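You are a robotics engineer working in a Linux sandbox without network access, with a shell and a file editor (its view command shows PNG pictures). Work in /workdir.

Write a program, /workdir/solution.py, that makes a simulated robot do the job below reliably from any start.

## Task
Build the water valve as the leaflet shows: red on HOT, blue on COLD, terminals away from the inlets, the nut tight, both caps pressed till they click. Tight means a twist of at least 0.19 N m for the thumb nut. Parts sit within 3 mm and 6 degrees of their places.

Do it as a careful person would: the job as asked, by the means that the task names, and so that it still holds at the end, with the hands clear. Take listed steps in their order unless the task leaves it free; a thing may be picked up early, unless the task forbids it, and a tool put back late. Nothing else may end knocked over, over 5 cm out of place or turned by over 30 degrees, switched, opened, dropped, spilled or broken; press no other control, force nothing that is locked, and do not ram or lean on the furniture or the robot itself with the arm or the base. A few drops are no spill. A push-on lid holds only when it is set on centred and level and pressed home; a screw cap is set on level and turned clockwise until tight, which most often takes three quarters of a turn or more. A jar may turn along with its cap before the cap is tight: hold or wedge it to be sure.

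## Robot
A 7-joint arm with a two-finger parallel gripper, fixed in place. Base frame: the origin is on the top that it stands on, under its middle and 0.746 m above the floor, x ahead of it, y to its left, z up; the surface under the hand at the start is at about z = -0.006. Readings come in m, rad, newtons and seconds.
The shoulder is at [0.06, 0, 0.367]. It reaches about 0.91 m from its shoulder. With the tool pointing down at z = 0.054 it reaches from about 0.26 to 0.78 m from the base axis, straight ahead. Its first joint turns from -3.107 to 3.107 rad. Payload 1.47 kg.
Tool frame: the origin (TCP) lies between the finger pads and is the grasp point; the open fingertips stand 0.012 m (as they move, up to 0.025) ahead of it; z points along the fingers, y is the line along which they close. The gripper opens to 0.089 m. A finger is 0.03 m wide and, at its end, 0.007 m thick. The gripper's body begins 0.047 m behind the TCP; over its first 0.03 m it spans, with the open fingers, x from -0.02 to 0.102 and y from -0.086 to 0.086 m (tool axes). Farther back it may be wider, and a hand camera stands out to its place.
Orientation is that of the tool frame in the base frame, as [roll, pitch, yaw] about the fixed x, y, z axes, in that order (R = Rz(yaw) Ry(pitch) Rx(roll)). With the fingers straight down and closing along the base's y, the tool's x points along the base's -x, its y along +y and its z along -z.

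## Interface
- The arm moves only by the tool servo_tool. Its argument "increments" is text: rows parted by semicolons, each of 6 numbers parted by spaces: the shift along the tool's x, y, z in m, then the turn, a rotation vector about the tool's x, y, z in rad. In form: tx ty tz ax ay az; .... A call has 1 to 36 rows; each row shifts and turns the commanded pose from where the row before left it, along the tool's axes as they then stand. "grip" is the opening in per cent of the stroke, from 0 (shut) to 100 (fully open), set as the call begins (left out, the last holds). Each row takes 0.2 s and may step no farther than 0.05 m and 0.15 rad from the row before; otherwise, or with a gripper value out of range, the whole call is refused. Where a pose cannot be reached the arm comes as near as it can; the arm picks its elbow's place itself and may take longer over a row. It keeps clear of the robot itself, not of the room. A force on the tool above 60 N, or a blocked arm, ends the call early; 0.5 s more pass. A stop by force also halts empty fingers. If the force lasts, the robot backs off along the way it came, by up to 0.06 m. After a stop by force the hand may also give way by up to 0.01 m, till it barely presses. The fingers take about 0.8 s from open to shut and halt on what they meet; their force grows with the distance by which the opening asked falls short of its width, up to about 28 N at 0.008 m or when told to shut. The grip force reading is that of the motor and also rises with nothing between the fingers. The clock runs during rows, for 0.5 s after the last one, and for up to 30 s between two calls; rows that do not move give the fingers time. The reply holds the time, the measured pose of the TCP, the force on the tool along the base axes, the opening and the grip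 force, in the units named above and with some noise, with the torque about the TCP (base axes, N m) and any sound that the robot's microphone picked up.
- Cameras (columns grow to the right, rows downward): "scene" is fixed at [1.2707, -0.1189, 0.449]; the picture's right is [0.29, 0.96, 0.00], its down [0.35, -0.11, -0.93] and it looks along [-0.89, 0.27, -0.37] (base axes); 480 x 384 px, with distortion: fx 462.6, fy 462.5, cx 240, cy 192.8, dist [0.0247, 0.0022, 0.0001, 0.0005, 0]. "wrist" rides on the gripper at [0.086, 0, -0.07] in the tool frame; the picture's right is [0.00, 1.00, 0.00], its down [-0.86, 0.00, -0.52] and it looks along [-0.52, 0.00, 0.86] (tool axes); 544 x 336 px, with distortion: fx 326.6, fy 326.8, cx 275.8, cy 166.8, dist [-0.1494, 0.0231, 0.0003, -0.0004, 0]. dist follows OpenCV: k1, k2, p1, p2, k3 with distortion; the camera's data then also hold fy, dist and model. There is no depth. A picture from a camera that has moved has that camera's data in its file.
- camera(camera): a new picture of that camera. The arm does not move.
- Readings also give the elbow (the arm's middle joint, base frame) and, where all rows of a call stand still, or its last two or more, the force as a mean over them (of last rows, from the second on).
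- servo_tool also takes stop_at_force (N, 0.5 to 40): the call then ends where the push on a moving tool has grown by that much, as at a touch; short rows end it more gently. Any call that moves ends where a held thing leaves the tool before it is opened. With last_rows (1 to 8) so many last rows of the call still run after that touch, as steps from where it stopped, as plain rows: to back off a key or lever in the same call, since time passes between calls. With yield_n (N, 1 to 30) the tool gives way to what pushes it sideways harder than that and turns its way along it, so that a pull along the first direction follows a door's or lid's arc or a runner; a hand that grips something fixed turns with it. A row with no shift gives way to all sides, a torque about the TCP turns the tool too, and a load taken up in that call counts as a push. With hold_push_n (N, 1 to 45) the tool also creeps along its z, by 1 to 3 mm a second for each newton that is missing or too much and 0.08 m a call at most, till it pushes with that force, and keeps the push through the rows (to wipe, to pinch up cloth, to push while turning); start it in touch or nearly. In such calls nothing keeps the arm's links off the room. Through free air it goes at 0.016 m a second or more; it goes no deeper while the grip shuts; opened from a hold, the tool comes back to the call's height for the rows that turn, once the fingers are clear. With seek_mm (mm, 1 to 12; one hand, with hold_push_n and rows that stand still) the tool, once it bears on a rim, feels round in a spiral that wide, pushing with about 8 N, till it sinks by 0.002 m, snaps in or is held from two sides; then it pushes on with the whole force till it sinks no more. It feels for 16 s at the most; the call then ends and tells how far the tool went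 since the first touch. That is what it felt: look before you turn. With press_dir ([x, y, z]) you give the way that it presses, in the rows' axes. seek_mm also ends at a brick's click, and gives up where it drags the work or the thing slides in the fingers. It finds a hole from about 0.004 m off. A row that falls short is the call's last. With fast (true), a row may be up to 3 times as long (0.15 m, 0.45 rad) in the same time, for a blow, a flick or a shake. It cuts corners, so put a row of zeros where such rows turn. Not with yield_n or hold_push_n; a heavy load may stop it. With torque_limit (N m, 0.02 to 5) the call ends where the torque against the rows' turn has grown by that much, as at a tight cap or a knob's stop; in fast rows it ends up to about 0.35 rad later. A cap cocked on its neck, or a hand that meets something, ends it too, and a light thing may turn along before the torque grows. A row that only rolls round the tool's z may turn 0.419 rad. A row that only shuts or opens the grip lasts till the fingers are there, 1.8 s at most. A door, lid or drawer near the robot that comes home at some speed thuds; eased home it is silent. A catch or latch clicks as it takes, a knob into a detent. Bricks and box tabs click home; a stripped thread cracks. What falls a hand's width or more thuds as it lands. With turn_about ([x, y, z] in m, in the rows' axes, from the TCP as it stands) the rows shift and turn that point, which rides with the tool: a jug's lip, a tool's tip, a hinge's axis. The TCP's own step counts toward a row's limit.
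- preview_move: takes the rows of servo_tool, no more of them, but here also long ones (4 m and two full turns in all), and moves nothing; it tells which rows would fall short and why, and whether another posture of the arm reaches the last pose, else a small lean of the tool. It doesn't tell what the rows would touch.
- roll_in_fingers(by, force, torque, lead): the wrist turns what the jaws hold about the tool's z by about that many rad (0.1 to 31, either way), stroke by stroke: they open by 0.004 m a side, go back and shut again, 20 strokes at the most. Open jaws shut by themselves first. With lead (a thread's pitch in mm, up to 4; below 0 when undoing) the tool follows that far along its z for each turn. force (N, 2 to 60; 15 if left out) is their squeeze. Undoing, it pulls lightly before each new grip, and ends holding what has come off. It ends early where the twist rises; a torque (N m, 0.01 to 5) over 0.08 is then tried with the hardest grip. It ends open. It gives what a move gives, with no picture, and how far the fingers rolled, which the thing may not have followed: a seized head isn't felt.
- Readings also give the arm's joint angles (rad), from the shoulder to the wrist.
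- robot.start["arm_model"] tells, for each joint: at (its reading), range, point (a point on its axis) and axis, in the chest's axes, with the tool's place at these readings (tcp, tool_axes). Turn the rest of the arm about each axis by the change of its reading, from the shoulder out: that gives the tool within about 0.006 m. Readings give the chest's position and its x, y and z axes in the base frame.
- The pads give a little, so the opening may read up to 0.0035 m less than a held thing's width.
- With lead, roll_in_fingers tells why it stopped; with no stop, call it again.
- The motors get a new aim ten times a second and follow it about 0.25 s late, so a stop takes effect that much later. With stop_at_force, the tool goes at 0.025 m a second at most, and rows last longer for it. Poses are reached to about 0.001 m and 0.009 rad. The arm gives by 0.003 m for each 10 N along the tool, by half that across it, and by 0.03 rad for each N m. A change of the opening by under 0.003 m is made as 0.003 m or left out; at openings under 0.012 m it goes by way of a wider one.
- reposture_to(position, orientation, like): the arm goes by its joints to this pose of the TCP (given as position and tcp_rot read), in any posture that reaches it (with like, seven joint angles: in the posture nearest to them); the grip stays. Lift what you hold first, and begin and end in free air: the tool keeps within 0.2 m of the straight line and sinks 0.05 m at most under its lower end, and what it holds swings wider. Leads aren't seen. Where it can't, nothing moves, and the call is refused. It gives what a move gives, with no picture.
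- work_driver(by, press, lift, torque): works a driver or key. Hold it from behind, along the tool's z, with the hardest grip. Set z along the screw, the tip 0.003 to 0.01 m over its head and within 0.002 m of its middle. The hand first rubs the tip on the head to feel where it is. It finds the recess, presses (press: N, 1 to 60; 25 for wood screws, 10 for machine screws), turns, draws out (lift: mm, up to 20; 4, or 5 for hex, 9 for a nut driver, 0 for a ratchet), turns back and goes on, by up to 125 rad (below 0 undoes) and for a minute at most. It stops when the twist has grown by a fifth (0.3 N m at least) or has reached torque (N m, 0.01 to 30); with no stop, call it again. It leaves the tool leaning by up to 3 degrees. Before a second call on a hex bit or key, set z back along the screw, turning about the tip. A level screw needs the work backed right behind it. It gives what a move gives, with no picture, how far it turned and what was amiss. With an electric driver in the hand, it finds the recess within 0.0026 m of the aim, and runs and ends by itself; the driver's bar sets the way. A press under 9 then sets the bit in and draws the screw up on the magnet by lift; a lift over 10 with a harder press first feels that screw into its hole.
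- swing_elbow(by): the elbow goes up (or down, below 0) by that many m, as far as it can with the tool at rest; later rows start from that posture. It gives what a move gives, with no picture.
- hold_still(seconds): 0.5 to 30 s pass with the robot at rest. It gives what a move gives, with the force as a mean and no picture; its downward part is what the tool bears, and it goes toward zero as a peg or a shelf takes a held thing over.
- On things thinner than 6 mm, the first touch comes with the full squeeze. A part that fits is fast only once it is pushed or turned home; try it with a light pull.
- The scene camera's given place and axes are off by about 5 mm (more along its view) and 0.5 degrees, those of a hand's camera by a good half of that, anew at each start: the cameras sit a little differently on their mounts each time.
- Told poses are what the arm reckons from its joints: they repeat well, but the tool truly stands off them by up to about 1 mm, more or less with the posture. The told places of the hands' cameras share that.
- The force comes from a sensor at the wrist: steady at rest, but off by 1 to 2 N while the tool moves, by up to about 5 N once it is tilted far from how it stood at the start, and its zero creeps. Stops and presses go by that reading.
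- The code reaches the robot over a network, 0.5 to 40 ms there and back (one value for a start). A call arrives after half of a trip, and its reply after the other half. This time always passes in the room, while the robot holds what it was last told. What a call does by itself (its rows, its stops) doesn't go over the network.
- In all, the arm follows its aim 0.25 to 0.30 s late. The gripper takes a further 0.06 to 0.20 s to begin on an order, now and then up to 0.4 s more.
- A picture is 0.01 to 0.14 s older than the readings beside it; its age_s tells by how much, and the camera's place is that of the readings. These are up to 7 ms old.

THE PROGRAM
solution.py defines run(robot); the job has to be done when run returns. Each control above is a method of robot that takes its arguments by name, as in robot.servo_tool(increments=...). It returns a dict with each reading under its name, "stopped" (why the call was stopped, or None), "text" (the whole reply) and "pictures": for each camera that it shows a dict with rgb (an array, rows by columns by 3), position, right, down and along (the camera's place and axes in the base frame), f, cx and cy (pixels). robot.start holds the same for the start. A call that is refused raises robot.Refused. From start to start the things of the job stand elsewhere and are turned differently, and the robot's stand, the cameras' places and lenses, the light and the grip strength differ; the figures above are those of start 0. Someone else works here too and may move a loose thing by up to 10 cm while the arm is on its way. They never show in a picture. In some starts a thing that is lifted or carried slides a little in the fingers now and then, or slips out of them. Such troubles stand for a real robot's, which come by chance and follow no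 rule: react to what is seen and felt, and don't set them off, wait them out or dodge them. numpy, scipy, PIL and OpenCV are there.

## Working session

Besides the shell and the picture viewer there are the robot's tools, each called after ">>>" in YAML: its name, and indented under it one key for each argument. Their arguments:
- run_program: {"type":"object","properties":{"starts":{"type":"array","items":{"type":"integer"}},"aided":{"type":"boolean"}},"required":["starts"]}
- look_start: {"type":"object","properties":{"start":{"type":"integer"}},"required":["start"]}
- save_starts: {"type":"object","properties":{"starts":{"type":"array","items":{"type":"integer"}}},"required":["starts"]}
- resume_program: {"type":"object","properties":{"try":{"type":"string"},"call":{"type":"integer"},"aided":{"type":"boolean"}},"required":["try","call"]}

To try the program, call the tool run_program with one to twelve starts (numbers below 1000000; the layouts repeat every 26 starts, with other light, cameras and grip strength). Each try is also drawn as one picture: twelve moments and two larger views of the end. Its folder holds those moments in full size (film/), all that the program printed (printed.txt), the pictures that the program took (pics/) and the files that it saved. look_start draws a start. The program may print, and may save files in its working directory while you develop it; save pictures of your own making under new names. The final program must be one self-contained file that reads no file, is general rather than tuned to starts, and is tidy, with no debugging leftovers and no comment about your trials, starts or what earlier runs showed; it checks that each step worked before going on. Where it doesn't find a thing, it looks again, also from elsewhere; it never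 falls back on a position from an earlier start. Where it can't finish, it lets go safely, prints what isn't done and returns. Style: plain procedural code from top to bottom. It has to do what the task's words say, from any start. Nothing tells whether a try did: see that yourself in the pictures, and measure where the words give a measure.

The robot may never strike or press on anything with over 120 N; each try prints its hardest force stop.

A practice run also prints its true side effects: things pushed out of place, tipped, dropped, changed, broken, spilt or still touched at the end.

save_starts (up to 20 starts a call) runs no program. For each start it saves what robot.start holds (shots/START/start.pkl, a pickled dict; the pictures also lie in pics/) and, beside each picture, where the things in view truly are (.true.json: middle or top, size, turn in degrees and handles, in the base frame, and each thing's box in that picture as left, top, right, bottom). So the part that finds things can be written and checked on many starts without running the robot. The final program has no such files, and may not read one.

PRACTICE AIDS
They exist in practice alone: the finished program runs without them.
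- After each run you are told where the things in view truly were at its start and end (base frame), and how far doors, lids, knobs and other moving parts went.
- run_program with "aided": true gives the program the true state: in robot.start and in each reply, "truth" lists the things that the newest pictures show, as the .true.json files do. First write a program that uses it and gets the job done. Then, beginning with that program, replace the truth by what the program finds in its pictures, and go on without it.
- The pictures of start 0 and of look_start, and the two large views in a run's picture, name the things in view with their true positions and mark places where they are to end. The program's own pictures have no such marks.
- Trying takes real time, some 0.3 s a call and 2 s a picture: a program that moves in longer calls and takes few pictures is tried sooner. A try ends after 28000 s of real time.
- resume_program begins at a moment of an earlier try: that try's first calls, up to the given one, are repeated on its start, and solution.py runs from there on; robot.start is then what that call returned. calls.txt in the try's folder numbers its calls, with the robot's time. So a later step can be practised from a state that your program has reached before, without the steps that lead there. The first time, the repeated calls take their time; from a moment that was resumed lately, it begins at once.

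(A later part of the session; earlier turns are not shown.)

>>> run_program:
  starts: [1,2,3,4,5,6,7,8,9,14,17,20]
  aided: true

```text
start 1: the program ran to its end; ended at 270 s after 236 calls; force stops 0; side effects: none; picture: runs/009_start1/film.png
truly, at the start (base frame, m): valve diaphragm middle [0.352, 0.124, 0.001], turned 64.0 degrees; valve plunger middle [0.269, 0.013, 0.009], turned -154.0 degrees; guide tube middle [0.205, 0.363, 0.02], turned -137.0 degrees; red solenoid middle [0.397, 0.04, 0.006], turned -7.0 degrees; inlet screen middle [0.173, 0.153, 0.004], turned -20.0 degrees; valve diaphragm middle [0.475, 0.264, 0.001], turned 156.0 degrees; valve plunger middle [0.448, -0.006, 0.009], turned 139.0 degrees; guide tube middle [0.58, 0.239, 0.02], turned -41.0 degrees; blue solenoid middle [0.738, 0.066, 0.006], turned -4.0 degrees; inlet screen middle [0.358, -0.088, 0.004], turned -97.0 degrees; yoke plate middle [0.673, 0.146, 0.006], turned -31.0 degrees; red dust cap middle [0.734, -0.075, 0.006], turned -85.0 degrees; blue dust cap middle [0.795, 0.029, 0.006], turned 25.0 degrees; thumb nut middle [0.641, 0.214, 0.001], turned 174.0 degrees; plate rest middle [0.673, 0.146, -0.001], turned -31.0 degrees; plunger holder middle [0.304, 0.219, 0.0], turned -3.0 degrees
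truly, at the end (base frame, m): valve diaphragm middle [0.352, 0.124, 0.001], turned 64.0 degrees; valve plunger middle [0.269, 0.013, 0.009], turned -154.0 degrees; red solenoid middle [0.398, 0.04, 0.006], turned -7.0 degrees; inlet screen middle [0.173, 0.153, 0.004], turned -20.0 degrees; valve diaphragm middle [0.475, 0.265, 0.001], turned 156.0 degrees; valve plunger middle [0.448, -0.006, 0.009], turned 139.0 degrees; guide tube middle [0.58, 0.239, 0.02], turned -38.0 degrees; blue solenoid middle [0.739, 0.066, 0.006], turned -4.0 degrees; inlet screen middle [0.358, -0.087, 0.004], turned -97.0 degrees; yoke plate middle [0.673, 0.146, 0.006], turned -31.0 degrees; red dust cap middle [0.76, 0.032, 0.006], turned -134.0 degrees; blue dust cap middle [0.799, 0.033, 0.006], turned 18.0 degrees; thumb nut middle [0.642, 0.214, 0.001], turned 174.0 degrees; plate rest middle [0.673, 0.146, -0.001], turned -31.0 degrees
145] [0.6413, 0.2138, 0.1709] 0.0247 None None
rp [0.4884 0.1059 0.18  ] 3.38 0.0 err [-0.3 -0.2  0. ] [ 0.0036 -0.002   0.0002] None t 219.4 q [0.258, 0.143, -0.017, 2.337, 0.01, 0.665, -0.009] dq 0.017 real 1.9
held thumb nut carry [ 0.8 -0.4  0.1] 0 [0.489, 0.106, 0.154] [0.4881, 0.1057, 0.18] 0.0247 None None
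rp [0.641 0.214 0.17 ] 3.49 0.0 err [ 0.5 -0.1 -0.1] [-0.0016  0.002   0.0019] None t 222.1 q [0.33, 0.675, 0.028, 1.548, -0.024, 0.918, 0.019] dq 0.028 real 2.1
held thumb nut back [ 0.2 -0.3  0. ] 0 [0.642, 0.214, 0.144] [0.6415, 0.2139, 0.1699] 0.0247 None None
held thumb nut low [ 0.5 -0.1  0.2] 0 [0.642, 0.214, 0.016] [0.6412, 0.2141, 0.0421] 0.0247 None None
rp [ 0.358 -0.088  0.17 ] 2.85 0.0 err [-1.  -0.1  0.1] [-0.0016  0.005  -0.0021] None t 230.5 q [-0.265, -0.23, -0.024, 2.806, -0.014, 0.56, 0.007] dq 0.024 real 1.3
held inlet screen up [-0.  -0.8 -0.4] 0 [0.357, -0.087, 0.144] [0.3574, -0.0877, 0.1694] 0.018 None None
rp [0.4884 0.1059 0.18  ] 3.38 0.0 err [-0.4  1.6 -0.3] [-0.0016  0.003   0.0032] None t 240.1 q [0.229, 0.143, 0.017, 2.34, -0.007, 0.656, 0.01] dq 0.017 real 1.7
held inlet screen carry [ 0.3  0.2 -0.1] 0 [0.488, 0.107, 0.154] [0.488, 0.1075, 0.1797] 0.018 None None
rp [ 0.358 -0.088  0.17 ] 2.85 0.0 err [0.3 0.1 0.5] [ 0.0006 -0.     -0.0021] None t 243.1 q [-0.279, -0.227, -0.009, 2.8, -0.002, 0.569, -0.002] dq 0.009 real 2.2
held inlet screen back [ 0.2 -0.1 -0.3] 0 [0.358, -0.088, 0.145] [0.3583, -0.0879, 0.1705] 0.018 None None
held inlet screen low [ 0.2 -0.3  0.4] 0 [0.358, -0.087, 0.018] [0.3583, -0.0871, 0.0442] 0.018 None None
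rp [ 0.734 -0.075  0.17 ] 3.03 0.0 err [-0.4  0.7 -0.1] [ 0.0006 -0.002  -0.0048] None t 252.8 q [-0.117, 0.904, 0.01, 1.15, -0.01, 1.089, 0.002] dq 0.01 real 1.6
SLID red dust cap up [  12.5 -109.8  142.2] 4 [0.759, 0.033, 0.008] [0.7343, -0.075, 0.17] 0.0 stopped in row 4: the held thing left the tool; the commanded pose is now the measured one thud
rp [0.4884 0.1059 0.18  ] 3.38 0.0 err [ 0.1  0.5 -0.1] [-0.0006 -0.004   0.0032] None t 263.9 q [0.243, 0.147, 0.002, 2.334, 0.0, 0.667, 0.003] dq 0.006 real 1.7
SLID red dust cap carry [246.5 136.6 153.1] 0 [0.76, 0.032, 0.006] [0.4885, 0.1064, 0.1799] 0.0 None None
rp [ 0.734 -0.075  0.17 ] 3.03 0.0 err [-0.4  0.9  0.1] [ 0.0036 -0.     -0.0028] None t 267.7 q [-0.099, 0.902, -0.017, 1.154, 0.019, 1.086, -0.01] dq 0.019 real 2.3
SLID red dust cap back [  14.5 -107.6  144.6] 0 [0.76, 0.032, 0.006] [0.7336, -0.0741, 0.1701] 0.0 None None

start 2: the program ran to its end; ended at 271 s after 257 calls; force stops 0; side effects: none; picture: runs/009_start2/film.png
truly, at the start (base frame, m): valve diaphragm middle [0.567, 0.015, -0.001], turned -68.0 degrees; valve plunger middle [0.295, 0.14, 0.007], turned 141.0 degrees; guide tube middle [0.379, 0.068, 0.018], turned -50.0 degrees; red solenoid middle [0.703, 0.144, 0.004], turned -95.0 degrees; inlet screen middle [0.155, 0.258, 0.002], turned 91.0 degrees; valve diaphragm middle [0.388, 0.178, -0.001], turned -172.0 degrees; valve plunger middle [0.706, 0.202, 0.007], turned 130.0 degrees; guide tube middle [0.33, 0.199, 0.018], turned -13.0 degrees; blue solenoid middle [0.456, 0.087, 0.004], turned -39.0 degrees; inlet screen middle [0.507, 0.152, 0.002], turned 153.0 degrees; yoke plate middle [0.681, 0.343, 0.004], turned 25.0 degrees; red dust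 cap middle [0.801, 0.259, 0.004], turned -77.0 degrees; blue dust cap middle [0.563, 0.146, 0.004], turned -65.0 degrees; thumb nut middle [0.645, 0.197, -0.001], turned -126.0 degrees; plunger holder middle [0.325, 0.288, -0.002], turned 3.0 degrees; leaflet middle [0.391, 0.479, 0.123], turned -3.0 degrees
truly, at the end (base frame, m): valve diaphragm middle [0.567, 0.015, -0.001], turned -73.0 degrees; valve plunger middle [0.295, 0.14, 0.007], turned 141.0 degrees; guide tube middle [0.379, 0.068, 0.018], turned -50.0 degrees; red solenoid middle [0.703, 0.145, 0.004], turned -93.0 degrees; inlet screen middle [0.155, 0.259, 0.002], turned 91.0 degrees; valve diaphragm middle [0.388, 0.178, -0.001], turned -172.0 degrees; valve plunger middle [0.706, 0.202, 0.007], turned 129.0 degrees; guide tube middle [0.33, 0.199, 0.018], turned -10.0 degrees; blue solenoid middle [0.455, 0.087, 0.004], turned -39.0 degrees; inlet screen middle [0.505, 0.151, 0.002], turned 155.0 degrees; yoke plate middle [0.681, 0.343, 0.004], turned 25.0 degrees; red dust cap middle [0.801, 0.259, 0.004], turned -77.0 degrees; blue dust cap middle [0.562, 0.146, 0.004], turned -62.0 degrees; thumb nut middle [0.646, 0.197, -0.001], turned -126.0 degrees; plate rest middle [0.681, 0.343, -0.003], turned 25.0 degrees; plunger holder middle [0.325, 0.288, -0.002], turned 3.0 degrees
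 0.145] [0.1547, 0.2574, 0.1701] 0.0185 None None
rp [0.5126 0.1706 0.18  ] 3.5 0.0 err [-0.7  0.2 -0.2] [-0.0026 -0.      0.0024] None t 225.5 q [0.36, 0.258, 0.002, 2.176, -0.003, 0.705, 0.007] dq 0.007 real 2.7
held inlet screen carry [-0.3 -0.5 -0.2] 0 [0.512, 0.171, 0.155] [0.5119, 0.1708, 0.1798] 0.0185 None None
rp [0.155 0.258 0.17 ] 4.36 0.0 err [-0.6 -0.6  0.3] [ 0.0036  0.002  -0.    ] None t 228.7 q [1.222, -0.367, -0.003, 2.922, 0.003, 0.585, -0.005] dq 0.005 real 1.7
held inlet screen back [-0.1 -0.8  0.3] 0 [0.154, 0.258, 0.145] [0.1544, 0.2574, 0.1703] 0.0185 None None
held inlet screen low [-0.2 -0.   0.1] 0 [0.155, 0.258, 0.017] [0.1547, 0.2577, 0.0421] 0.0185 None None
rp [0.507 0.152 0.17 ] 3.47 0.0 err [-0.5  0.7  0.2] [-0.0016 -0.005  -0.0032] None t 236.8 q [0.325, 0.251, 0.005, 2.22, -0.005, 0.674, 0.002] dq 0.007 real 1.5
SLID inlet screen up [ 0.2 -0.3  0.9] 1 [0.505, 0.151, 0.141] [0.5069, 0.1522, 0.1705] 0.0181 None None
rp [0.5126 0.1706 0.18  ] 3.5 0.0 err [ 0.3 -0.2  0.5] [ 0.0016 -0.001   0.0044] None t 246.8 q [0.326, 0.26, 0.033, 2.171, -0.01, 0.71, 0.01] dq 0.034 real 0.8
SLID inlet screen carry [ 0.1 -0.2  0.9] 1 [0.511, 0.169, 0.151] [0.5129, 0.1704, 0.1805] 0.0181 None None
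rp [0.507 0.152 0.17 ] 3.47 0.0 err [-0.4  0.1  0. ] [ 0.0016 -0.     -0.0002] None t 248.3 q [0.307, 0.25, 0.021, 2.225, -0.007, 0.667, 0.005] dq 0.021 real 0.9
SLID inlet screen back [ 0.4 -0.3  1.4] 1 [0.505, 0.151, 0.14] [0.5066, 0.1521, 0.17] 0.0181 None None
SLID inlet screen low [ 0.4 -0.4  1. ] 1 [0.506, 0.151, 0.013] [0.5076, 0.1521, 0.0426] 0.0181 None None
rp [0.563 0.146 0.17 ] 3.42 0.0 err [ 0.3 -0.4 -0.3] [ 0.0004 -0.002  -0.0035] None t 254.9 q [0.271, 0.393, 0.012, 2.011, -0.005, 0.742, 0.0] dq 0.012 real 0.6
held blue dust cap up [0.1 0.  0.1] 0 [0.561, 0.145, 0.145] [0.5625, 0.1456, 0.1702] 0.0314 None None
rp [0.5126 0.1706 0.18  ] 3.5 0.0 err [-0.4  0.3  0.4] [-0.0046  0.002   0.0004] None t 264.2 q [0.309, 0.258, 0.054, 2.175, -0.03, 0.707, 0.024] dq 0.054 real 1.4
SLID blue dust cap carry [0.2 0.2 0.3] 1 [0.511, 0.17, 0.155] [0.5122, 0.1709, 0.1804] 0.0314 None None
rp [0.563 0.146 0.17 ] 3.42 0.0 err [ 0.  -0.1 -0.7] [ 0.0016 -0.005  -0.0015] None t 265.9 q [0.26, 0.394, 0.023, 2.007, -0.012, 0.745, 0.005] dq 0.023 real 1.2
SLID blue dust cap back [0.6 0.5 0.2] 1 [0.562, 0.145, 0.144] [0.563, 0.1459, 0.1693] 0.0314 None None
SLID blue dust cap low [0.  0.3 0.1] 1 [0.562, 0.145, 0.014] [0.5635, 0.1459, 0.0392] 0.0314 None None

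start 3: the program ran to its end; ended at 239 s after 219 calls; force stops 1, the hardest at 245 N; side effects: none; picture: runs/009_start3/film.png
truly, at the start (base frame, m): valve diaphragm middle [0.523, 0.184, 0.0], turned -150.0 degrees; guide tube middle [0.334, 0.129, 0.019], turned 17.0 degrees; red solenoid middle [0.192, -0.253, 0.005], turned 117.0 degrees; inlet screen middle [0.569, 0.261, 0.003], turned -70.0 degrees; valve diaphragm middle [0.628, 0.061, 0.0], turned -8.0 degrees; valve plunger middle [0.776, 0.245, 0.008], turned -111.0 degrees; guide tube middle [0.311, 0.228, 0.019], turned -12.0 degrees; blue solenoid middle [0.141, -0.188, 0.005], turned -32.0 degrees; inlet screen middle [0.654, 0.214, 0.003], turned 0.0 degrees; yoke plate middle [0.309, -0.131, 0.005], turned -163.0 degrees; red dust cap middle [0.259, 0.126, 0.005], turned -83.0 degrees; blue dust cap middle [0.429, 0.243, 0.005], turned -155.0 degrees; thumb nut middle [0.159, -0.092, 0.0], turned 166.0 degrees; leaflet middle [0.694, -0.1, 0.124], turned -129.0 degrees; plunger holder middle [0.622, 0.12, -0.001], turned -140.0 degrees; plate rest middle [0.309, -0.131, -0.002], turned -163.0 degrees
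truly, at the end (base frame, m): valve diaphragm middle [0.524, 0.184, 0.0], turned -150.0 degrees; valve plunger middle [0.399, -0.067, 0.008], turned 110.0 degrees; guide tube middle [0.334, 0.129, 0.019], turned 17.0 degrees; red solenoid middle [0.192, -0.254, 0.005], turned 117.0 degrees; inlet screen middle [0.569, 0.261, 0.003], turned -71.0 degrees; valve diaphragm middle [0.629, 0.061, 0.0], turned -7.0 degrees; valve plunger middle [0.776, 0.245, 0.008], turned -111.0 degrees; guide tube middle [0.311, 0.227, 0.019], turned -13.0 degrees; blue solenoid middle [0.141, -0.188, 0.005], turned -32.0 degrees; inlet screen middle [0.654, 0.213, 0.003], turned 0.0 degrees; yoke plate middle [0.309, -0.132, 0.005], turned -163.0 degrees; red dust cap middle [0.259, 0.126, 0.005], turned -83.0 degrees; blue dust cap middle [0.43, 0.242, 0.005], turned -155.0 degrees; thumb nut middle [0.159, -0.092, 0.0], turned 166.0 degrees; plunger holder middle [0.622, 0.12, -0.001], turned -140.0 degrees; plate rest middle [0.309, -0.131, -0.002], turned -163.0 degrees
.145] [0.5691, 0.2608, 0.1702] 0.018 None None
rp [0.4059 0.0685 0.18  ] 3.34 0.0 err [-0.  -0.6  0.3] [-0.0036 -0.002  -0.0015] None t 187.9 q [0.278, -0.119, -0.084, 2.651, -0.023, 0.609, 0.016] dq 0.084 real 2.1
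held inlet screen carry [ 0.6 -0.7 -0.2] 0 [0.406, 0.068, 0.155] [0.4059, 0.0679, 0.1803] 0.018 None None
rp [0.569 0.261 0.17 ] 3.62 0.0 err [ 0.1 -0.6  0.2] [-0.0036 -0.      0.0048] None t 191.2 q [0.466, 0.525, 0.007, 1.796, -0.01, 0.819, 0.01] dq 0.01 real 2.8
held inlet screen back [ 0.2 -0.3  0.7] 0 [0.569, 0.26, 0.144] [0.5691, 0.2604, 0.1702] 0.018 None None
held inlet screen low [ 0.  -0.5 -0. ] 0 [0.568, 0.261, 0.019] [0.5683, 0.2613, 0.0445] 0.018 None None
rp [0.654 0.214 0.17 ] 3.49 0.0 err [-0.2 -0.4  0. ] [ 0.0036 -0.002   0.0018] None t 199.0 q [0.358, 0.716, -0.017, 1.478, 0.017, 0.949, -0.01] dq 0.017 real 0.8
SLID inlet screen up [-0.1 -0.4 -0.3] 1 [0.654, 0.214, 0.145] [0.6541, 0.2142, 0.1705] 0.0184 None None
rp [0.4059 0.0685 0.18  ] 3.34 0.0 err [-0.2  0.   1. ] [ 0.0056 -0.004   0.0005] None t 209.0 q [0.258, -0.119, -0.066, 2.649, -0.005, 0.613, 0.002] dq 0.066 real 2.2
SLID inlet screen carry [0.3 0.1 0.2] 1 [0.406, 0.068, 0.155] [0.4057, 0.0685, 0.181] 0.0184 None None
rp [0.654 0.214 0.17 ] 3.49 0.0 err [-0.4  0.7  0.2] [-0.0016 -0.002   0.0048] None t 211.9 q [0.339, 0.717, 0.012, 1.475, -0.012, 0.951, 0.014] dq 0.014 real 2.2
SLID inlet screen back [0.2 0.2 0.4] 1 [0.654, 0.214, 0.144] [0.6536, 0.2147, 0.1702] 0.0184 None None
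SLID inlet screen low [ 0.5 -0.3  0. ] 1 [0.654, 0.214, 0.018] [0.6535, 0.2142, 0.0438] 0.0184 None None
rp [0.429 0.243 0.17 ] 3.72 0.0 err [-0.1  0.6  0. ] [-0.0004 -0.002   0.0014] None t 220.3 q [0.55, 0.169, 0.033, 2.337, -0.009, 0.635, 0.009] dq 0.033 real 1.1
held blue dust cap up [ 1.2 -0.2  0.7] 0 [0.429, 0.243, 0.149] [0.4283, 0.243, 0.1693] 0.032 None None
rp [0.4059 0.0685 0.18  ] 3.34 0.0 err [0.7 1.1 0.5] [0.0004 0.004  0.0015] None t 230.3 q [0.19, -0.119, 0.009, 2.653, 0.003, 0.604, 0.002] dq 0.009 real 2.3
held blue dust cap carry [ 0.8  0.1 -0.1] 0 [0.407, 0.069, 0.161] [0.4066, 0.0696, 0.1805] 0.032 None None
rp [0.429 0.243 0.17 ] 3.72 0.0 err [-0.3  0.7 -0.5] [-0.0004  0.004  -0.0006] None t 233.2 q [0.552, 0.168, 0.031, 2.344, -0.01, 0.625, 0.007] dq 0.031 real 1.6
held blue dust cap back [ 0.4  0.2 -0.1] 0 [0.429, 0.243, 0.15] [0.4287, 0.2437, 0.1695] 0.032 None None
held blue dust cap low [ 0.5 -0.8  0.3] 0 [0.429, 0.243, 0.02] [0.4292, 0.2429, 0.0399] 0.032 None None

start 4: the program ran to its end; ended at 222 s after 198 calls; force stops 2, the hardest at 136 N; side effects: none; picture: runs/009_start4/film.png
truly, at the start (base frame, m): valve diaphragm middle [0.378, 0.227, 0.001], turned -110.0 degrees; valve plunger middle [0.196, 0.027, 0.008], turned 70.0 degrees; guide tube middle [0.448, -0.028, 0.02], turned 46.0 degrees; red solenoid middle [0.739, 0.13, 0.005], turned -67.0 degrees; inlet screen middle [0.337, 0.091, 0.004], turned 136.0 degrees; valve diaphragm middle [0.377, 0.148, 0.001], turned 95.0 degrees; valve plunger middle [0.628, 0.088, 0.008], turned -81.0 degrees; guide tube middle [0.549, 0.251, 0.02], turned 163.0 degrees; blue solenoid middle [0.824, 0.188, 0.005], turned 13.0 degrees; inlet screen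 middle [0.47, 0.202, 0.004], turned -163.0 degrees; yoke plate middle [0.711, 0.203, 0.006], turned -16.0 degrees; red dust cap middle [0.87, 0.025, 0.005], turned -8.0 degrees; blue dust cap middle [0.591, -0.042, 0.005], turned -72.0 degrees; thumb nut middle [0.716, -0.036, 0.001], turned 164.0 degrees; plunger holder middle [0.302, 0.181, -0.001], turned 5.0 degrees
truly, at the end (base frame, m): valve diaphragm middle [0.379, 0.228, 0.001], turned -110.0 degrees; valve plunger middle [0.196, 0.027, 0.008], turned 70.0 degrees; guide tube middle [0.449, -0.027, 0.02], turned 45.0 degrees; red solenoid middle [0.739, 0.13, 0.005], turned -67.0 degrees; inlet screen middle [0.234, 0.09, 0.004], turned -172.0 degrees; valve diaphragm middle [0.377, 0.148, 0.001], turned 95.0 degrees; valve plunger middle [0.628, 0.088, 0.008], turned -81.0 degrees; guide tube middle [0.546, 0.257, 0.02], turned 162.0 degrees; blue solenoid middle [0.824, 0.188, 0.005], turned 13.0 degrees; inlet screen middle [0.47, 0.202, 0.004], turned -167.0 degrees; yoke plate middle [0.711, 0.203, 0.006], turned -16.0 degrees; red dust cap middle [0.87, 0.025, 0.005], turned -8.0 degrees; blue dust cap middle [0.591, -0.042, 0.005], turned -72.0 degrees; thumb nut middle [0.716, -0.035, 0.001], turned 163.0 degrees; plate rest middle [0.711, 0.203, -0.002], turned -16.0 degrees; plunger holder middle [0.302, 0.181, -0.001], turned 5.0 degrees
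tcp [0.3371, 0.0909, 0.0683] 168.0
SLID inlet screen up [  0.6   0.5 141. ] 0 [0.234, 0.09, 0.004] [0.3363, 0.0908, 0.1699] 0.0 None None
rp [0.5596 0.1053 0.18  ] 3.35 0.0 err [ 0.1 -0.4 -0.1] [ 0.0004 -0.     -0.0053] None t 173.9 q [0.227, 0.335, -0.019, 2.065, 0.009, 0.742, -0.012] dq 0.019 real 1.4
SLID inlet screen carry [ 30.9 -82.3 151. ] 0 [0.47, 0.202, 0.004] [0.5597, 0.1049, 0.1799] 0.0 None None
rp [0.337 0.091 0.17 ] 3.46 0.0 err [-0.2 -0.1  0.3] [ 0.0016  0.005  -0.0026] None t 176.6 q [0.284, -0.3, 0.037, 2.869, 0.021, 0.569, -0.019] dq 0.037 real 1.4
SLID inlet screen back [ -0.7   0.3 140.9] 0 [0.234, 0.09, 0.004] [0.3368, 0.0909, 0.1703] 0.0 None None
rp [0.47  0.202 0.17 ] 3.6 0.0 err [-0.2  0.3 -0.5] [ 0.0016 -0.003   0.0038] None t 180.2 q [0.464, 0.211, -0.007, 2.281, 0.005, 0.653, 0.0] dq 0.007 real 0.8
SLID inlet screen up [  4.8  -1.6 130. ] 0 [0.47, 0.202, 0.004] [0.4688, 0.201, 0.1694] 0.0061 None None
rp [0.5596 0.1053 0.18  ] 3.35 0.0 err [-0.7  1.1 -0.3] [-0.0016 -0.003  -0.0013] None t 189.9 q [0.209, 0.335, 0.0, 2.063, -0.003, 0.747, 0.003] dq 0.004 real 1.2
SLID inlet screen carry [ -64.  -110.9  140.3] 0 [0.47, 0.202, 0.004] [0.5589, 0.1064, 0.1797] 0.0061 None None
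rp [0.47  0.202 0.17 ] 3.6 0.0 err [0.2 0.  0.3] [-0.0036  0.002   0.0028] None t 193.4 q [0.459, 0.208, -0.002, 2.285, -0.003, 0.648, 0.005] dq 0.005 real 1.1
SLID inlet screen back [  2.1   0.6 130.9] 0 [0.47, 0.202, 0.004] [0.4702, 0.202, 0.1703] 0.0061 None None
SLID inlet screen low [2.5 1.1 3.9] 0 [0.47, 0.202, 0.004] [0.4701, 0.202, 0.0433] 0.0058 None None
rp [ 0.591 -0.042  0.17 ] 3.06 0.0 err [0.1 2.  0.5] [ 0.0016 -0.003  -0.0039] None t 200.8 q [-0.073, 0.415, -0.002, 1.972, 0.003, 0.757, -0.003] dq 0.006 real 1.4
held blue dust cap up [-0.3  0.1 -0. ] 0 [0.59, -0.042, 0.15] [0.59, -0.042, 0.1697] 0.032 None None
rp [0.5596 0.1053 0.18  ] 3.35 0.0 err [-0.2  0.3  0.6] [0.0016 0.     0.0037] None t 211.5 q [0.199, 0.333, 0.01, 2.065, -0.003, 0.744, 0.005] dq 0.01 real 1.2
held blue dust cap carry [-0.6 -0.4 -0.1] 0 [0.559, 0.106, 0.161] [0.5594, 0.1056, 0.1806] 0.032 None None
rp [ 0.591 -0.042  0.17 ] 3.06 0.0 err [-0.4  1.   0.5] [-0.0006 -0.003   0.0001] None t 214.2 q [-0.079, 0.415, 0.002, 1.972, -0.002, 0.757, 0.003] dq 0.005 real 2.0
held blue dust cap back [ 0.2  0.  -0.2] 0 [0.591, -0.041, 0.151] [0.5906, -0.041, 0.1705] 0.032 None None
held blue dust cap low [-0.3 -0.  -0.8] 0 [0.591, -0.042, 0.022] [0.591, -0.0421, 0.0409] 0.032 None None

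start 5: the program ran to its end; ended at 274 s after 255 calls; force stops 0; side effects: none; picture: runs/009_start5/film.png
truly, at the start (base frame, m): valve diaphragm middle [0.736, -0.121, 0.007], turned -175.0 degrees; valve plunger middle [0.761, -0.214, 0.015], turned -61.0 degrees; guide tube middle [0.671, 0.043, 0.026], turned 121.0 degrees; red solenoid middle [0.373, 0.076, 0.012], turned -24.0 degrees; inlet screen middle [0.589, 0.085, 0.01], turned 64.0 degrees; valve diaphragm middle [0.618, 0.002, 0.007], turned 120.0 degrees; valve plunger middle [0.602, 0.049, 0.015], turned 164.0 degrees; guide tube middle [0.645, -0.213, 0.026], turned -102.0 degrees; blue solenoid middle [0.355, -0.12, 0.012], turned 131.0 degrees; inlet screen middle [0.523, -0.232, 0.01], turned 125.0 degrees; yoke plate middle [0.324, -0.196, 0.012], turned -177.0 degrees; red dust cap middle [0.421, -0.179, 0.012], turned -10.0 degrees; blue dust cap middle [0.339, -0.294, 0.012], turned 173.0 degrees; thumb nut middle [0.473, 0.046, 0.007], turned 64.0 degrees; plate rest middle [0.324, -0.196, 0.005], turned -177.0 degrees
truly, at the end (base frame, m): valve diaphragm middle [0.736, -0.121, 0.007], turned -175.0 degrees; valve plunger middle [0.761, -0.214, 0.015], turned -61.0 degrees; guide tube middle [0.671, 0.043, 0.026], turned 121.0 degrees; red solenoid middle [0.373, 0.076, 0.012], turned -25.0 degrees; inlet screen middle [0.59, 0.086, 0.01], turned 63.0 degrees; valve diaphragm middle [0.619, 0.003, 0.007], turned 119.0 degrees; valve plunger middle [0.603, 0.05, 0.015], turned 161.0 degrees; guide tube middle [0.646, -0.212, 0.026], turned -102.0 degrees; blue solenoid middle [0.355, -0.119, 0.012], turned 132.0 degrees; inlet screen middle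 [0.523, -0.232, 0.01], turned 125.0 degrees; yoke plate middle [0.325, -0.191, 0.012], turned 152.0 degrees; red dust cap middle [0.422, -0.178, 0.012], turned -10.0 degrees; blue dust cap middle [0.34, -0.293, 0.012], turned 173.0 degrees; thumb nut middle [0.474, 0.046, 0.007], turned 64.0 degrees; plate rest middle [0.324, -0.197, 0.005], turned 179.0 degrees; leaflet middle [0.613, -0.38, 0.132], turned -171.0 degrees
one None
rp [ 0.5307 -0.0906  0.18  ] 2.95 0.0 err [ 0.5 -0.9 -0.1] [0.0006 0.002  0.0019] None t 221.9 q [-0.195, 0.25, 0.005, 2.19, -0.002, 0.702, 0.002] dq 0.005 real 1.7
held inlet screen carry [ 0.2 -0.5 -0. ] 0 [0.531, -0.091, 0.154] [0.5312, -0.0915, 0.1799] 0.018 None None
rp [ 0.523 -0.232  0.17 ] 2.68 0.0 err [1.1 2.  0.5] [-0.0016 -0.004  -0.0035] None t 225.2 q [-0.443, 0.375, -0.017, 2.035, 0.007, 0.735, -0.003] dq 0.022 real 1.9
held inlet screen back [ 0.1 -0.9 -0.4] 0 [0.524, -0.229, 0.145] [0.5241, -0.23, 0.1705] 0.018 None None
held inlet screen low [ 0.7 -1.2 -0.1] 0 [0.523, -0.231, 0.025] [0.5225, -0.232, 0.0508] 0.018 None None
rp [ 0.421 -0.179  0.17 ] 2.68 0.0 err [-0.5  0.2 -0.4] [-0.0016 -0.002   0.0007] None t 233.4 q [-0.422, 0.061, -0.038, 2.484, 0.0, 0.599, 0.0] dq 0.038 real 0.8
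held red dust cap up [ 0.6  0.6 -0.1] 0 [0.421, -0.179, 0.15] [0.4206, -0.179, 0.1697] 0.0315 None None
rp [ 0.5307 -0.0906  0.18  ] 2.95 0.0 err [-0.  -1.   0.3] [ 0.0006 -0.002   0.0019] None t 243.7 q [-0.187, 0.25, -0.005, 2.187, 0.002, 0.707, -0.002] dq 0.005 real 2.2
held red dust cap carry [ 0.5  0.2 -0.5] 0 [0.531, -0.091, 0.161] [0.5307, -0.0916, 0.1803] 0.0315 None None
rp [ 0.421 -0.179  0.17 ] 2.68 0.0 err [ 1.1  0.  -0.2] [-0.0004  0.     -0.0043] None t 247.0 q [-0.319, 0.065, -0.14, 2.48, 0.016, 0.599, -0.016] dq 0.141 real 2.3
held red dust cap back [0.2 0.8 0. ] 0 [0.422, -0.179, 0.15] [0.4221, -0.179, 0.1698] 0.0315 None None
held red dust cap low [ 0.1 -0.2  0.1] 0 [0.422, -0.178, 0.027] [0.4217, -0.179, 0.0469] 0.0315 None None
rp [ 0.339 -0.294  0.17 ] 2.33 0.0 err [-0.1 -0.5  0.8] [ 0.0016 -0.     -0.0036] None t 254.8 q [-0.752, 0.066, -0.061, 2.471, 0.01, 0.604, -0.014] dq 0.061 real 0.9
held blue dust cap up [0.1 0.3 0.4] 0 [0.34, -0.294, 0.15] [0.3393, -0.2936, 0.1709] 0.0321 None None
rp [ 0.5307 -0.0906  0.18  ] 2.95 0.0 err [0.5 0.7 0.4] [ 0.0004 -0.     -0.0011] None t 264.6 q [-0.19, 0.248, 0.002, 2.189, -0.002, 0.703, 0.002] dq 0.002 real 1.7
held blue dust cap carry [ 0.1 -0.5 -0.1] 0 [0.532, -0.089, 0.16] [0.5312, -0.0899, 0.1804] 0.0321 None None
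rp [ 0.339 -0.294  0.17 ] 2.33 0.0 err [0.7 0.2 0.2] [-0.0006  0.004  -0.0006] None t 267.4 q [-0.752, 0.066, -0.056, 2.477, 0.005, 0.597, -0.002] dq 0.06 real 2.4
held blue dust cap back [-0.3  0.4 -0.3] 0 [0.34, -0.294, 0.15] [0.3397, -0.2938, 0.1702] 0.0321 None None
held blue dust cap low [-0.6 -0.2  0.2] 0 [0.34, -0.293, 0.026] [0.3395, -0.2935, 0.0467] 0.0321 None None

start 6: the program ran to its end; ended at 260 s after 234 calls; force stops 2, the hardest at 87 N; side effects: none; picture: runs/009_start6/film.png
truly, at the start (base frame, m): valve diaphragm middle [0.361, 0.129, 0.005], turned 13.0 degrees; valve plunger middle [0.293, -0.019, 0.012], turned -113.0 degrees; guide tube middle [0.255, -0.043, 0.024], turned 108.0 degrees; red solenoid middle [0.545, -0.12, 0.009], turned -65.0 degrees; inlet screen middle [0.478, -0.038, 0.008], turned -35.0 degrees; valve diaphragm middle [0.321, -0.187, 0.005], turned 162.0 degrees; valve plunger middle [0.333, 0.194, 0.012], turned 91.0 degrees; guide tube middle [0.402, -0.253, 0.024], turned -81.0 degrees; blue solenoid middle [0.482, -0.435, 0.009], turned 168.0 degrees; inlet screen middle [0.249, 0.113, 0.008], turned 70.0 degrees; yoke plate middle [0.617, -0.223, 0.01], turned -73.0 degrees; red dust cap middle [0.68, -0.194, 0.009], turned 139.0 degrees; blue dust cap middle [0.596, -0.3, 0.009], turned 39.0 degrees; thumb nut middle [0.474, -0.269, 0.005], turned -116.0 degrees; leaflet middle [0.582, 0.079, 0.129], turned -54.0 degrees; plunger holder middle [0.348, 0.055, 0.003], turned -51.0 degrees
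truly, at the end (base frame, m): valve diaphragm middle [0.361, 0.129, 0.005], turned 13.0 degrees; valve plunger middle [0.293, -0.019, 0.012], turned -113.0 degrees; guide tube middle [0.255, -0.043, 0.024], turned 108.0 degrees; red solenoid middle [0.545, -0.12, 0.009], turned -64.0 degrees; inlet screen middle [0.478, -0.037, 0.008], turned -35.0 degrees; valve diaphragm middle [0.322, -0.187, 0.005], turned 162.0 degrees; valve plunger middle [0.333, 0.194, 0.012], turned 91.0 degrees; guide tube middle [0.403, -0.254, 0.024], turned -81.0 degrees; blue solenoid middle [0.534, -0.421, 0.01], turned -45.0 degrees; inlet screen middle [0.249, 0.113, 0.008], turned 70.0 degrees; yoke plate middle [0.646, -0.192, -0.002], turned -57.0 degrees; red dust cap middle [0.689, -0.189, 0.009], turned 133.0 degrees; blue dust cap middle [0.596, -0.3, 0.009], turned 39.0 degrees; thumb nut middle [0.473, -0.269, 0.005], turned -111.0 degrees; plate rest middle [0.614, -0.231, 0.002], turned -82.0 degrees; leaflet middle [0.582, 0.079, 0.129], turned -54.0 degrees
184 None None
rp [ 0.4347 -0.1175  0.18  ] 2.84 0.0 err [-0.  -0.6 -0.2] [-0.0006 -0.      0.0031] None t 209.6 q [-0.202, 0.005, -0.103, 2.513, 0.002, 0.621, 0.002] dq 0.103 real 1.3
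SLID inlet screen carry [ 0.3 -0.2 -0. ] 1 [0.435, -0.118, 0.155] [0.4347, -0.1181, 0.1798] 0.0184 None None
rp [ 0.478 -0.038  0.17 ] 3.05 0.0 err [-0.1  0.2 -0.4] [-0.0036 -0.      0.0003] None t 211.4 q [-0.091, 0.108, 0.002, 2.423, -0.005, 0.611, 0.005] dq 0.005 real 1.1
SLID inlet screen back [ 0.2  0.1 -0.2] 1 [0.478, -0.038, 0.145] [0.4779, -0.0378, 0.1696] 0.0184 None None
SLID inlet screen low [-0.1  0.2  0.4] 1 [0.477, -0.038, 0.022] [0.4772, -0.0378, 0.0472] 0.0184 None None
rp [ 0.688 -0.189  0.17 ] 2.85 0.0 err [ 0.2 -0.2 -0.4] [-0.0006 -0.002  -0.0023] None t 219.2 q [-0.291, 0.81, 0.0, 1.314, 0.0, 1.019, -0.003] dq 0.005 real 1.4
held red dust cap up [0.1 0.5 0.4] 0 [0.688, -0.19, 0.15] [0.688, -0.1894, 0.1704] 0.0325 None None
rp [ 0.4347 -0.1175  0.18  ] 2.84 0.0 err [-0.  0.  0.] [0.0006 0.     0.0031] None t 230.2 q [-0.281, 0.005, -0.023, 2.513, 0.0, 0.623, 0.003] dq 0.023 real 2.6
held red dust cap carry [0.4 0.2 0. ] 0 [0.435, -0.118, 0.16] [0.4347, -0.1175, 0.18] 0.0325 None None
rp [ 0.688 -0.189  0.17 ] 2.85 0.0 err [ 0.4 -0.6 -0.1] [ 0.0006 -0.002   0.0067] None t 233.2 q [-0.279, 0.81, -0.021, 1.314, 0.017, 1.019, -0.003] dq 0.021 real 2.6
held red dust cap back [ 0.7  0.  -0.1] 0 [0.689, -0.19, 0.15] [0.6884, -0.1896, 0.1699] 0.0325 None None
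held red dust cap low [-0.1 -0.3  0.2] 0 [0.689, -0.189, 0.024] [0.689, -0.1892, 0.0442] 0.0325 None None
rp [ 0.596 -0.3    0.17 ] 2.63 0.0 err [-0.4 -0.9  0.5] [0.0066 0.002  0.0007] None t 240.3 q [-0.506, 0.656, -0.009, 1.58, 0.016, 0.904, -0.01] dq 0.016 real 1.0
held blue dust cap up [ 0.6  0.  -0.7] 0 [0.596, -0.3, 0.15] [0.5953, -0.2998, 0.1694] 0.0319 None None
rp [ 0.4347 -0.1175  0.18  ] 2.84 0.0 err [-0.3  0.2  0.2] [-0.0004 -0.005  -0.0019] None t 250.9 q [-0.358, 0.007, 0.054, 2.51, 0.0, 0.63, 0.0] dq 0.054 real 2.3
held blue dust cap carry [ 0.4 -0.3 -0.9] 0 [0.435, -0.117, 0.161] [0.4344, -0.1173, 0.1802] 0.0319 None None
rp [ 0.596 -0.3    0.17 ] 2.63 0.0 err [-0.2 -0.2 -0.1] [-0.0006  0.003  -0.0003] None t 253.6 q [-0.501, 0.656, -0.01, 1.581, 0.007, 0.902, -0.003] dq 0.01 real 2.3
held blue dust cap back [ 0.7 -0.6 -0.2] 0 [0.597, -0.3, 0.15] [0.5958, -0.3002, 0.1699] 0.0319 None None
held blue dust cap low [ 0.1  0.7 -0.9] 0 [0.597, -0.301, 0.025] [0.597, -0.3004, 0.0442] 0.0319 None None

start 7: the program ran to its end; ended at 243 s after 217 calls; force stops 0; side effects: none; picture: runs/009_start7/film.png
truly, at the start (base frame, m): valve diaphragm middle [0.127, 0.273, 0.003], turned 27.0 degrees; valve plunger middle [0.311, -0.021, 0.011], turned 103.0 degrees; guide tube middle [0.359, -0.003, 0.022], turned 168.0 degrees; red solenoid middle [0.466, 0.057, 0.008], turned -13.0 degrees; inlet screen middle [0.337, 0.191, 0.006], turned 120.0 degrees; valve diaphragm middle [0.362, 0.077, 0.003], turned 99.0 degrees; valve plunger middle [0.585, 0.21, 0.011], turned -42.0 degrees; guide tube middle [0.194, 0.169, 0.022], turned 70.0 degrees; blue solenoid middle [0.571, 0.276, 0.008], turned -179.0 degrees; inlet screen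 middle [0.321, 0.135, 0.006], turned -47.0 degrees; yoke plate middle [0.691, 0.185, 0.008], turned -8.0 degrees; red dust cap middle [0.702, 0.359, 0.008], turned -109.0 degrees; blue dust cap middle [0.605, 0.1, 0.008], turned -20.0 degrees; thumb nut middle [0.786, 0.123, 0.003], turned 121.0 degrees; leaflet middle [0.402, 0.446, 0.128], turned 5.0 degrees; plunger holder middle [0.3, 0.241, 0.002], turned -2.0 degrees
truly, at the end (base frame, m): valve diaphragm middle [0.127, 0.272, 0.003], turned 27.0 degrees; valve plunger middle [0.311, -0.021, 0.011], turned 103.0 degrees; guide tube middle [0.359, 0.003, 0.022], turned 168.0 degrees; red solenoid middle [0.466, 0.057, 0.008], turned -13.0 degrees; inlet screen middle [0.337, 0.191, 0.006], turned 120.0 degrees; valve diaphragm middle [0.363, 0.078, 0.003], turned 99.0 degrees; valve plunger middle [0.585, 0.21, 0.011], turned -42.0 degrees; guide tube middle [0.194, 0.169, 0.022], turned 70.0 degrees; blue solenoid middle [0.572, 0.277, 0.008], turned -179.0 degrees; inlet screen middle [0.322, 0.135, 0.006], turned -47.0 degrees; yoke plate middle [0.692, 0.178, 0.008], turned -8.0 degrees; red dust cap middle [0.702, 0.359, 0.008], turned -109.0 degrees; blue dust cap middle [0.605, 0.101, 0.008], turned -20.0 degrees; thumb nut middle [0.786, 0.123, 0.003], turned 121.0 degrees; plate rest middle [0.692, 0.181, 0.001], turned -9.0 degrees; plunger holder middle [0.3, 0.241, 0.002], turned -2.0 degrees
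145] [0.3369, 0.1909, 0.1703] 0.0185 None None
rp [0.4584 0.1522 0.18  ] 3.51 0.0 err [-0.4  1.1  0.1] [-0.0036  0.002  -0.003 ] None t 191.8 q [0.44, 0.101, -0.07, 2.393, 0.005, 0.646, -0.003] dq 0.075 real 1.9
held inlet screen carry [-0.   0.1 -0.2] 0 [0.458, 0.153, 0.155] [0.458, 0.1533, 0.1801] 0.0185 None None
rp [0.337 0.191 0.17 ] 3.75 0.0 err [-0.6 -0.3 -0.6] [-0.0036  0.004   0.0017] None t 194.5 q [0.552, -0.141, 0.056, 2.719, 0.009, 0.56, -0.002] dq 0.056 real 1.3
held inlet screen back [-0.7  0.2 -0.9] 0 [0.336, 0.19, 0.145] [0.3364, 0.1907, 0.1694] 0.0185 None None
held inlet screen low [-0.7  0.1 -0.2] 0 [0.336, 0.19, 0.021] [0.3366, 0.1906, 0.0461] 0.0185 None None
rp [0.321 0.135 0.17 ] 3.62 0.0 err [-0.2  0.3  0.4] [0.0016 0.003  0.0023] None t 201.2 q [0.452, -0.291, 0.028, 2.859, 0.019, 0.571, -0.01] dq 0.028 real 0.7
held inlet screen up [-0.8  0.3  0. ] 0 [0.32, 0.134, 0.145] [0.3208, 0.1346, 0.1703] 0.0185 None None
rp [0.4584 0.1522 0.18  ] 3.51 0.0 err [-0.5 -0.  -0.1] [-0.0036  0.     -0.001 ] None t 212.0 q [0.417, 0.101, -0.051, 2.393, 0.003, 0.648, -0.003] dq 0.052 real 1.9
held inlet screen carry [-0.8 -0.2 -0.4] 0 [0.457, 0.152, 0.155] [0.4579, 0.1522, 0.1799] 0.0185 None None
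rp [0.321 0.135 0.17 ] 3.62 0.0 err [-0.4  0.   0. ] [ 0.0016 -0.002   0.0013] None t 215.1 q [0.469, -0.288, 0.009, 2.857, 0.007, 0.574, -0.003] dq 0.009 real 1.4
held inlet screen back [-0.4 -0.2 -0.3] 0 [0.32, 0.135, 0.145] [0.3206, 0.135, 0.17] 0.0185 None None
held inlet screen low [-0.2 -0.3  0. ] 0 [0.32, 0.135, 0.021] [0.3205, 0.1348, 0.0463] 0.0185 None None
rp [0.605 0.1   0.17 ] 3.32 0.0 err [ 0.5 -0.3 -0.4] [ 0.0016 -0.     -0.0015] None t 222.9 q [0.18, 0.476, 0.002, 1.878, 0.0, 0.787, -0.003] dq 0.003 real 1.5
held blue dust cap up [ 0.3 -0.   0.4] 0 [0.605, 0.1, 0.15] [0.6045, 0.0997, 0.1703] 0.0325 None None
rp [0.4584 0.1522 0.18  ] 3.51 0.0 err [-0.5  0.2  0.6] [-0.0016 -0.005   0.002 ] None t 233.2 q [0.272, 0.103, 0.094, 2.389, -0.017, 0.654, 0.016] dq 0.094 real 1.8
held blue dust cap carry [ 0.1 -0.4  0.7] 0 [0.458, 0.153, 0.16] [0.4579, 0.1524, 0.1806] 0.0325 None None
rp [0.605 0.1   0.17 ] 3.32 0.0 err [-0.2  0.9  0.2] [0.0016 0.     0.0005] None t 236.2 q [0.175, 0.475, 0.01, 1.878, -0.005, 0.789, 0.005] dq 0.01 real 2.3
held blue dust cap back [-0.1  0.1  0.3] 0 [0.605, 0.101, 0.15] [0.6048, 0.1009, 0.1702] 0.0325 None None
held blue dust cap low [-0.2  0.5  0.6] 0 [0.605, 0.1, 0.022] [0.6049, 0.1003, 0.0425] 0.0325 None None

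start 8: the program ran to its end; ended at 215 s after 200 calls; force stops 3, the hardest at 216 N; side effects: none; picture: runs/009_start8/film.png
truly, at the start (base frame, m): valve diaphragm middle [0.446, 0.37, 0.002], turned 27.0 degrees; valve plunger middle [0.717, 0.425, 0.009], turned 88.0 degrees; guide tube middle [0.568, 0.203, 0.021], turned -85.0 degrees; red solenoid middle [0.261, 0.279, 0.006], turned -123.0 degrees; inlet screen middle [0.544, 0.354, 0.004], turned 47.0 degrees; valve diaphragm middle [0.482, 0.457, 0.002], turned -111.0 degrees; valve plunger middle [0.609, 0.443, 0.009], turned -32.0 degrees; guide tube middle [0.32, 0.22, 0.021], turned 7.0 degrees; blue solenoid middle [0.332, 0.356, 0.006], turned -10.0 degrees; inlet screen middle [0.433, 0.433, 0.004], turned -109.0 degrees; yoke plate middle [0.337, 0.087, 0.007], turned -153.0 degrees; red dust cap middle [0.286, 0.0, 0.006], turned 174.0 degrees; blue dust cap middle [0.263, 0.152, 0.006], turned -80.0 degrees; thumb nut middle [0.208, -0.032, 0.002], turned 104.0 degrees; leaflet middle [0.645, 0.022, 0.126], turned -147.0 degrees; plunger holder middle [0.619, 0.309, 0.0], turned -134.0 degrees
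truly, at the end (base frame, m): valve diaphragm middle [0.447, 0.37, 0.002], turned 50.0 degrees; valve plunger middle [0.717, 0.425, 0.009], turned 88.0 degrees; guide tube middle [0.569, 0.203, 0.021], turned -84.0 degrees; red solenoid middle [0.261, 0.278, 0.006], turned -123.0 degrees; inlet screen middle [0.544, 0.353, 0.004], turned 47.0 degrees; valve diaphragm middle [0.482, 0.456, 0.002], turned -111.0 degrees; valve plunger middle [0.609, 0.443, 0.009], turned -32.0 degrees; guide tube middle [0.317, 0.22, 0.021], turned 24.0 degrees; blue solenoid middle [0.333, 0.356, 0.006], turned -13.0 degrees; inlet screen middle [0.434, 0.433, 0.004], turned -109.0 degrees; yoke plate middle [0.337, 0.088, 0.007], turned -153.0 degrees; red dust cap middle [0.286, 0.0, 0.006], turned 174.0 degrees; blue dust cap middle [0.263, 0.152, 0.006], turned -80.0 degrees; thumb nut middle [0.208, -0.032, 0.002], turned 104.0 degrees; plunger holder middle [0.619, 0.309, 0.0], turned -134.0 degrees; plate rest middle [0.337, 0.087, -0.001], turned -153.0 degrees
.146] [0.3365, 0.0863, 0.1702] 0.026 None None
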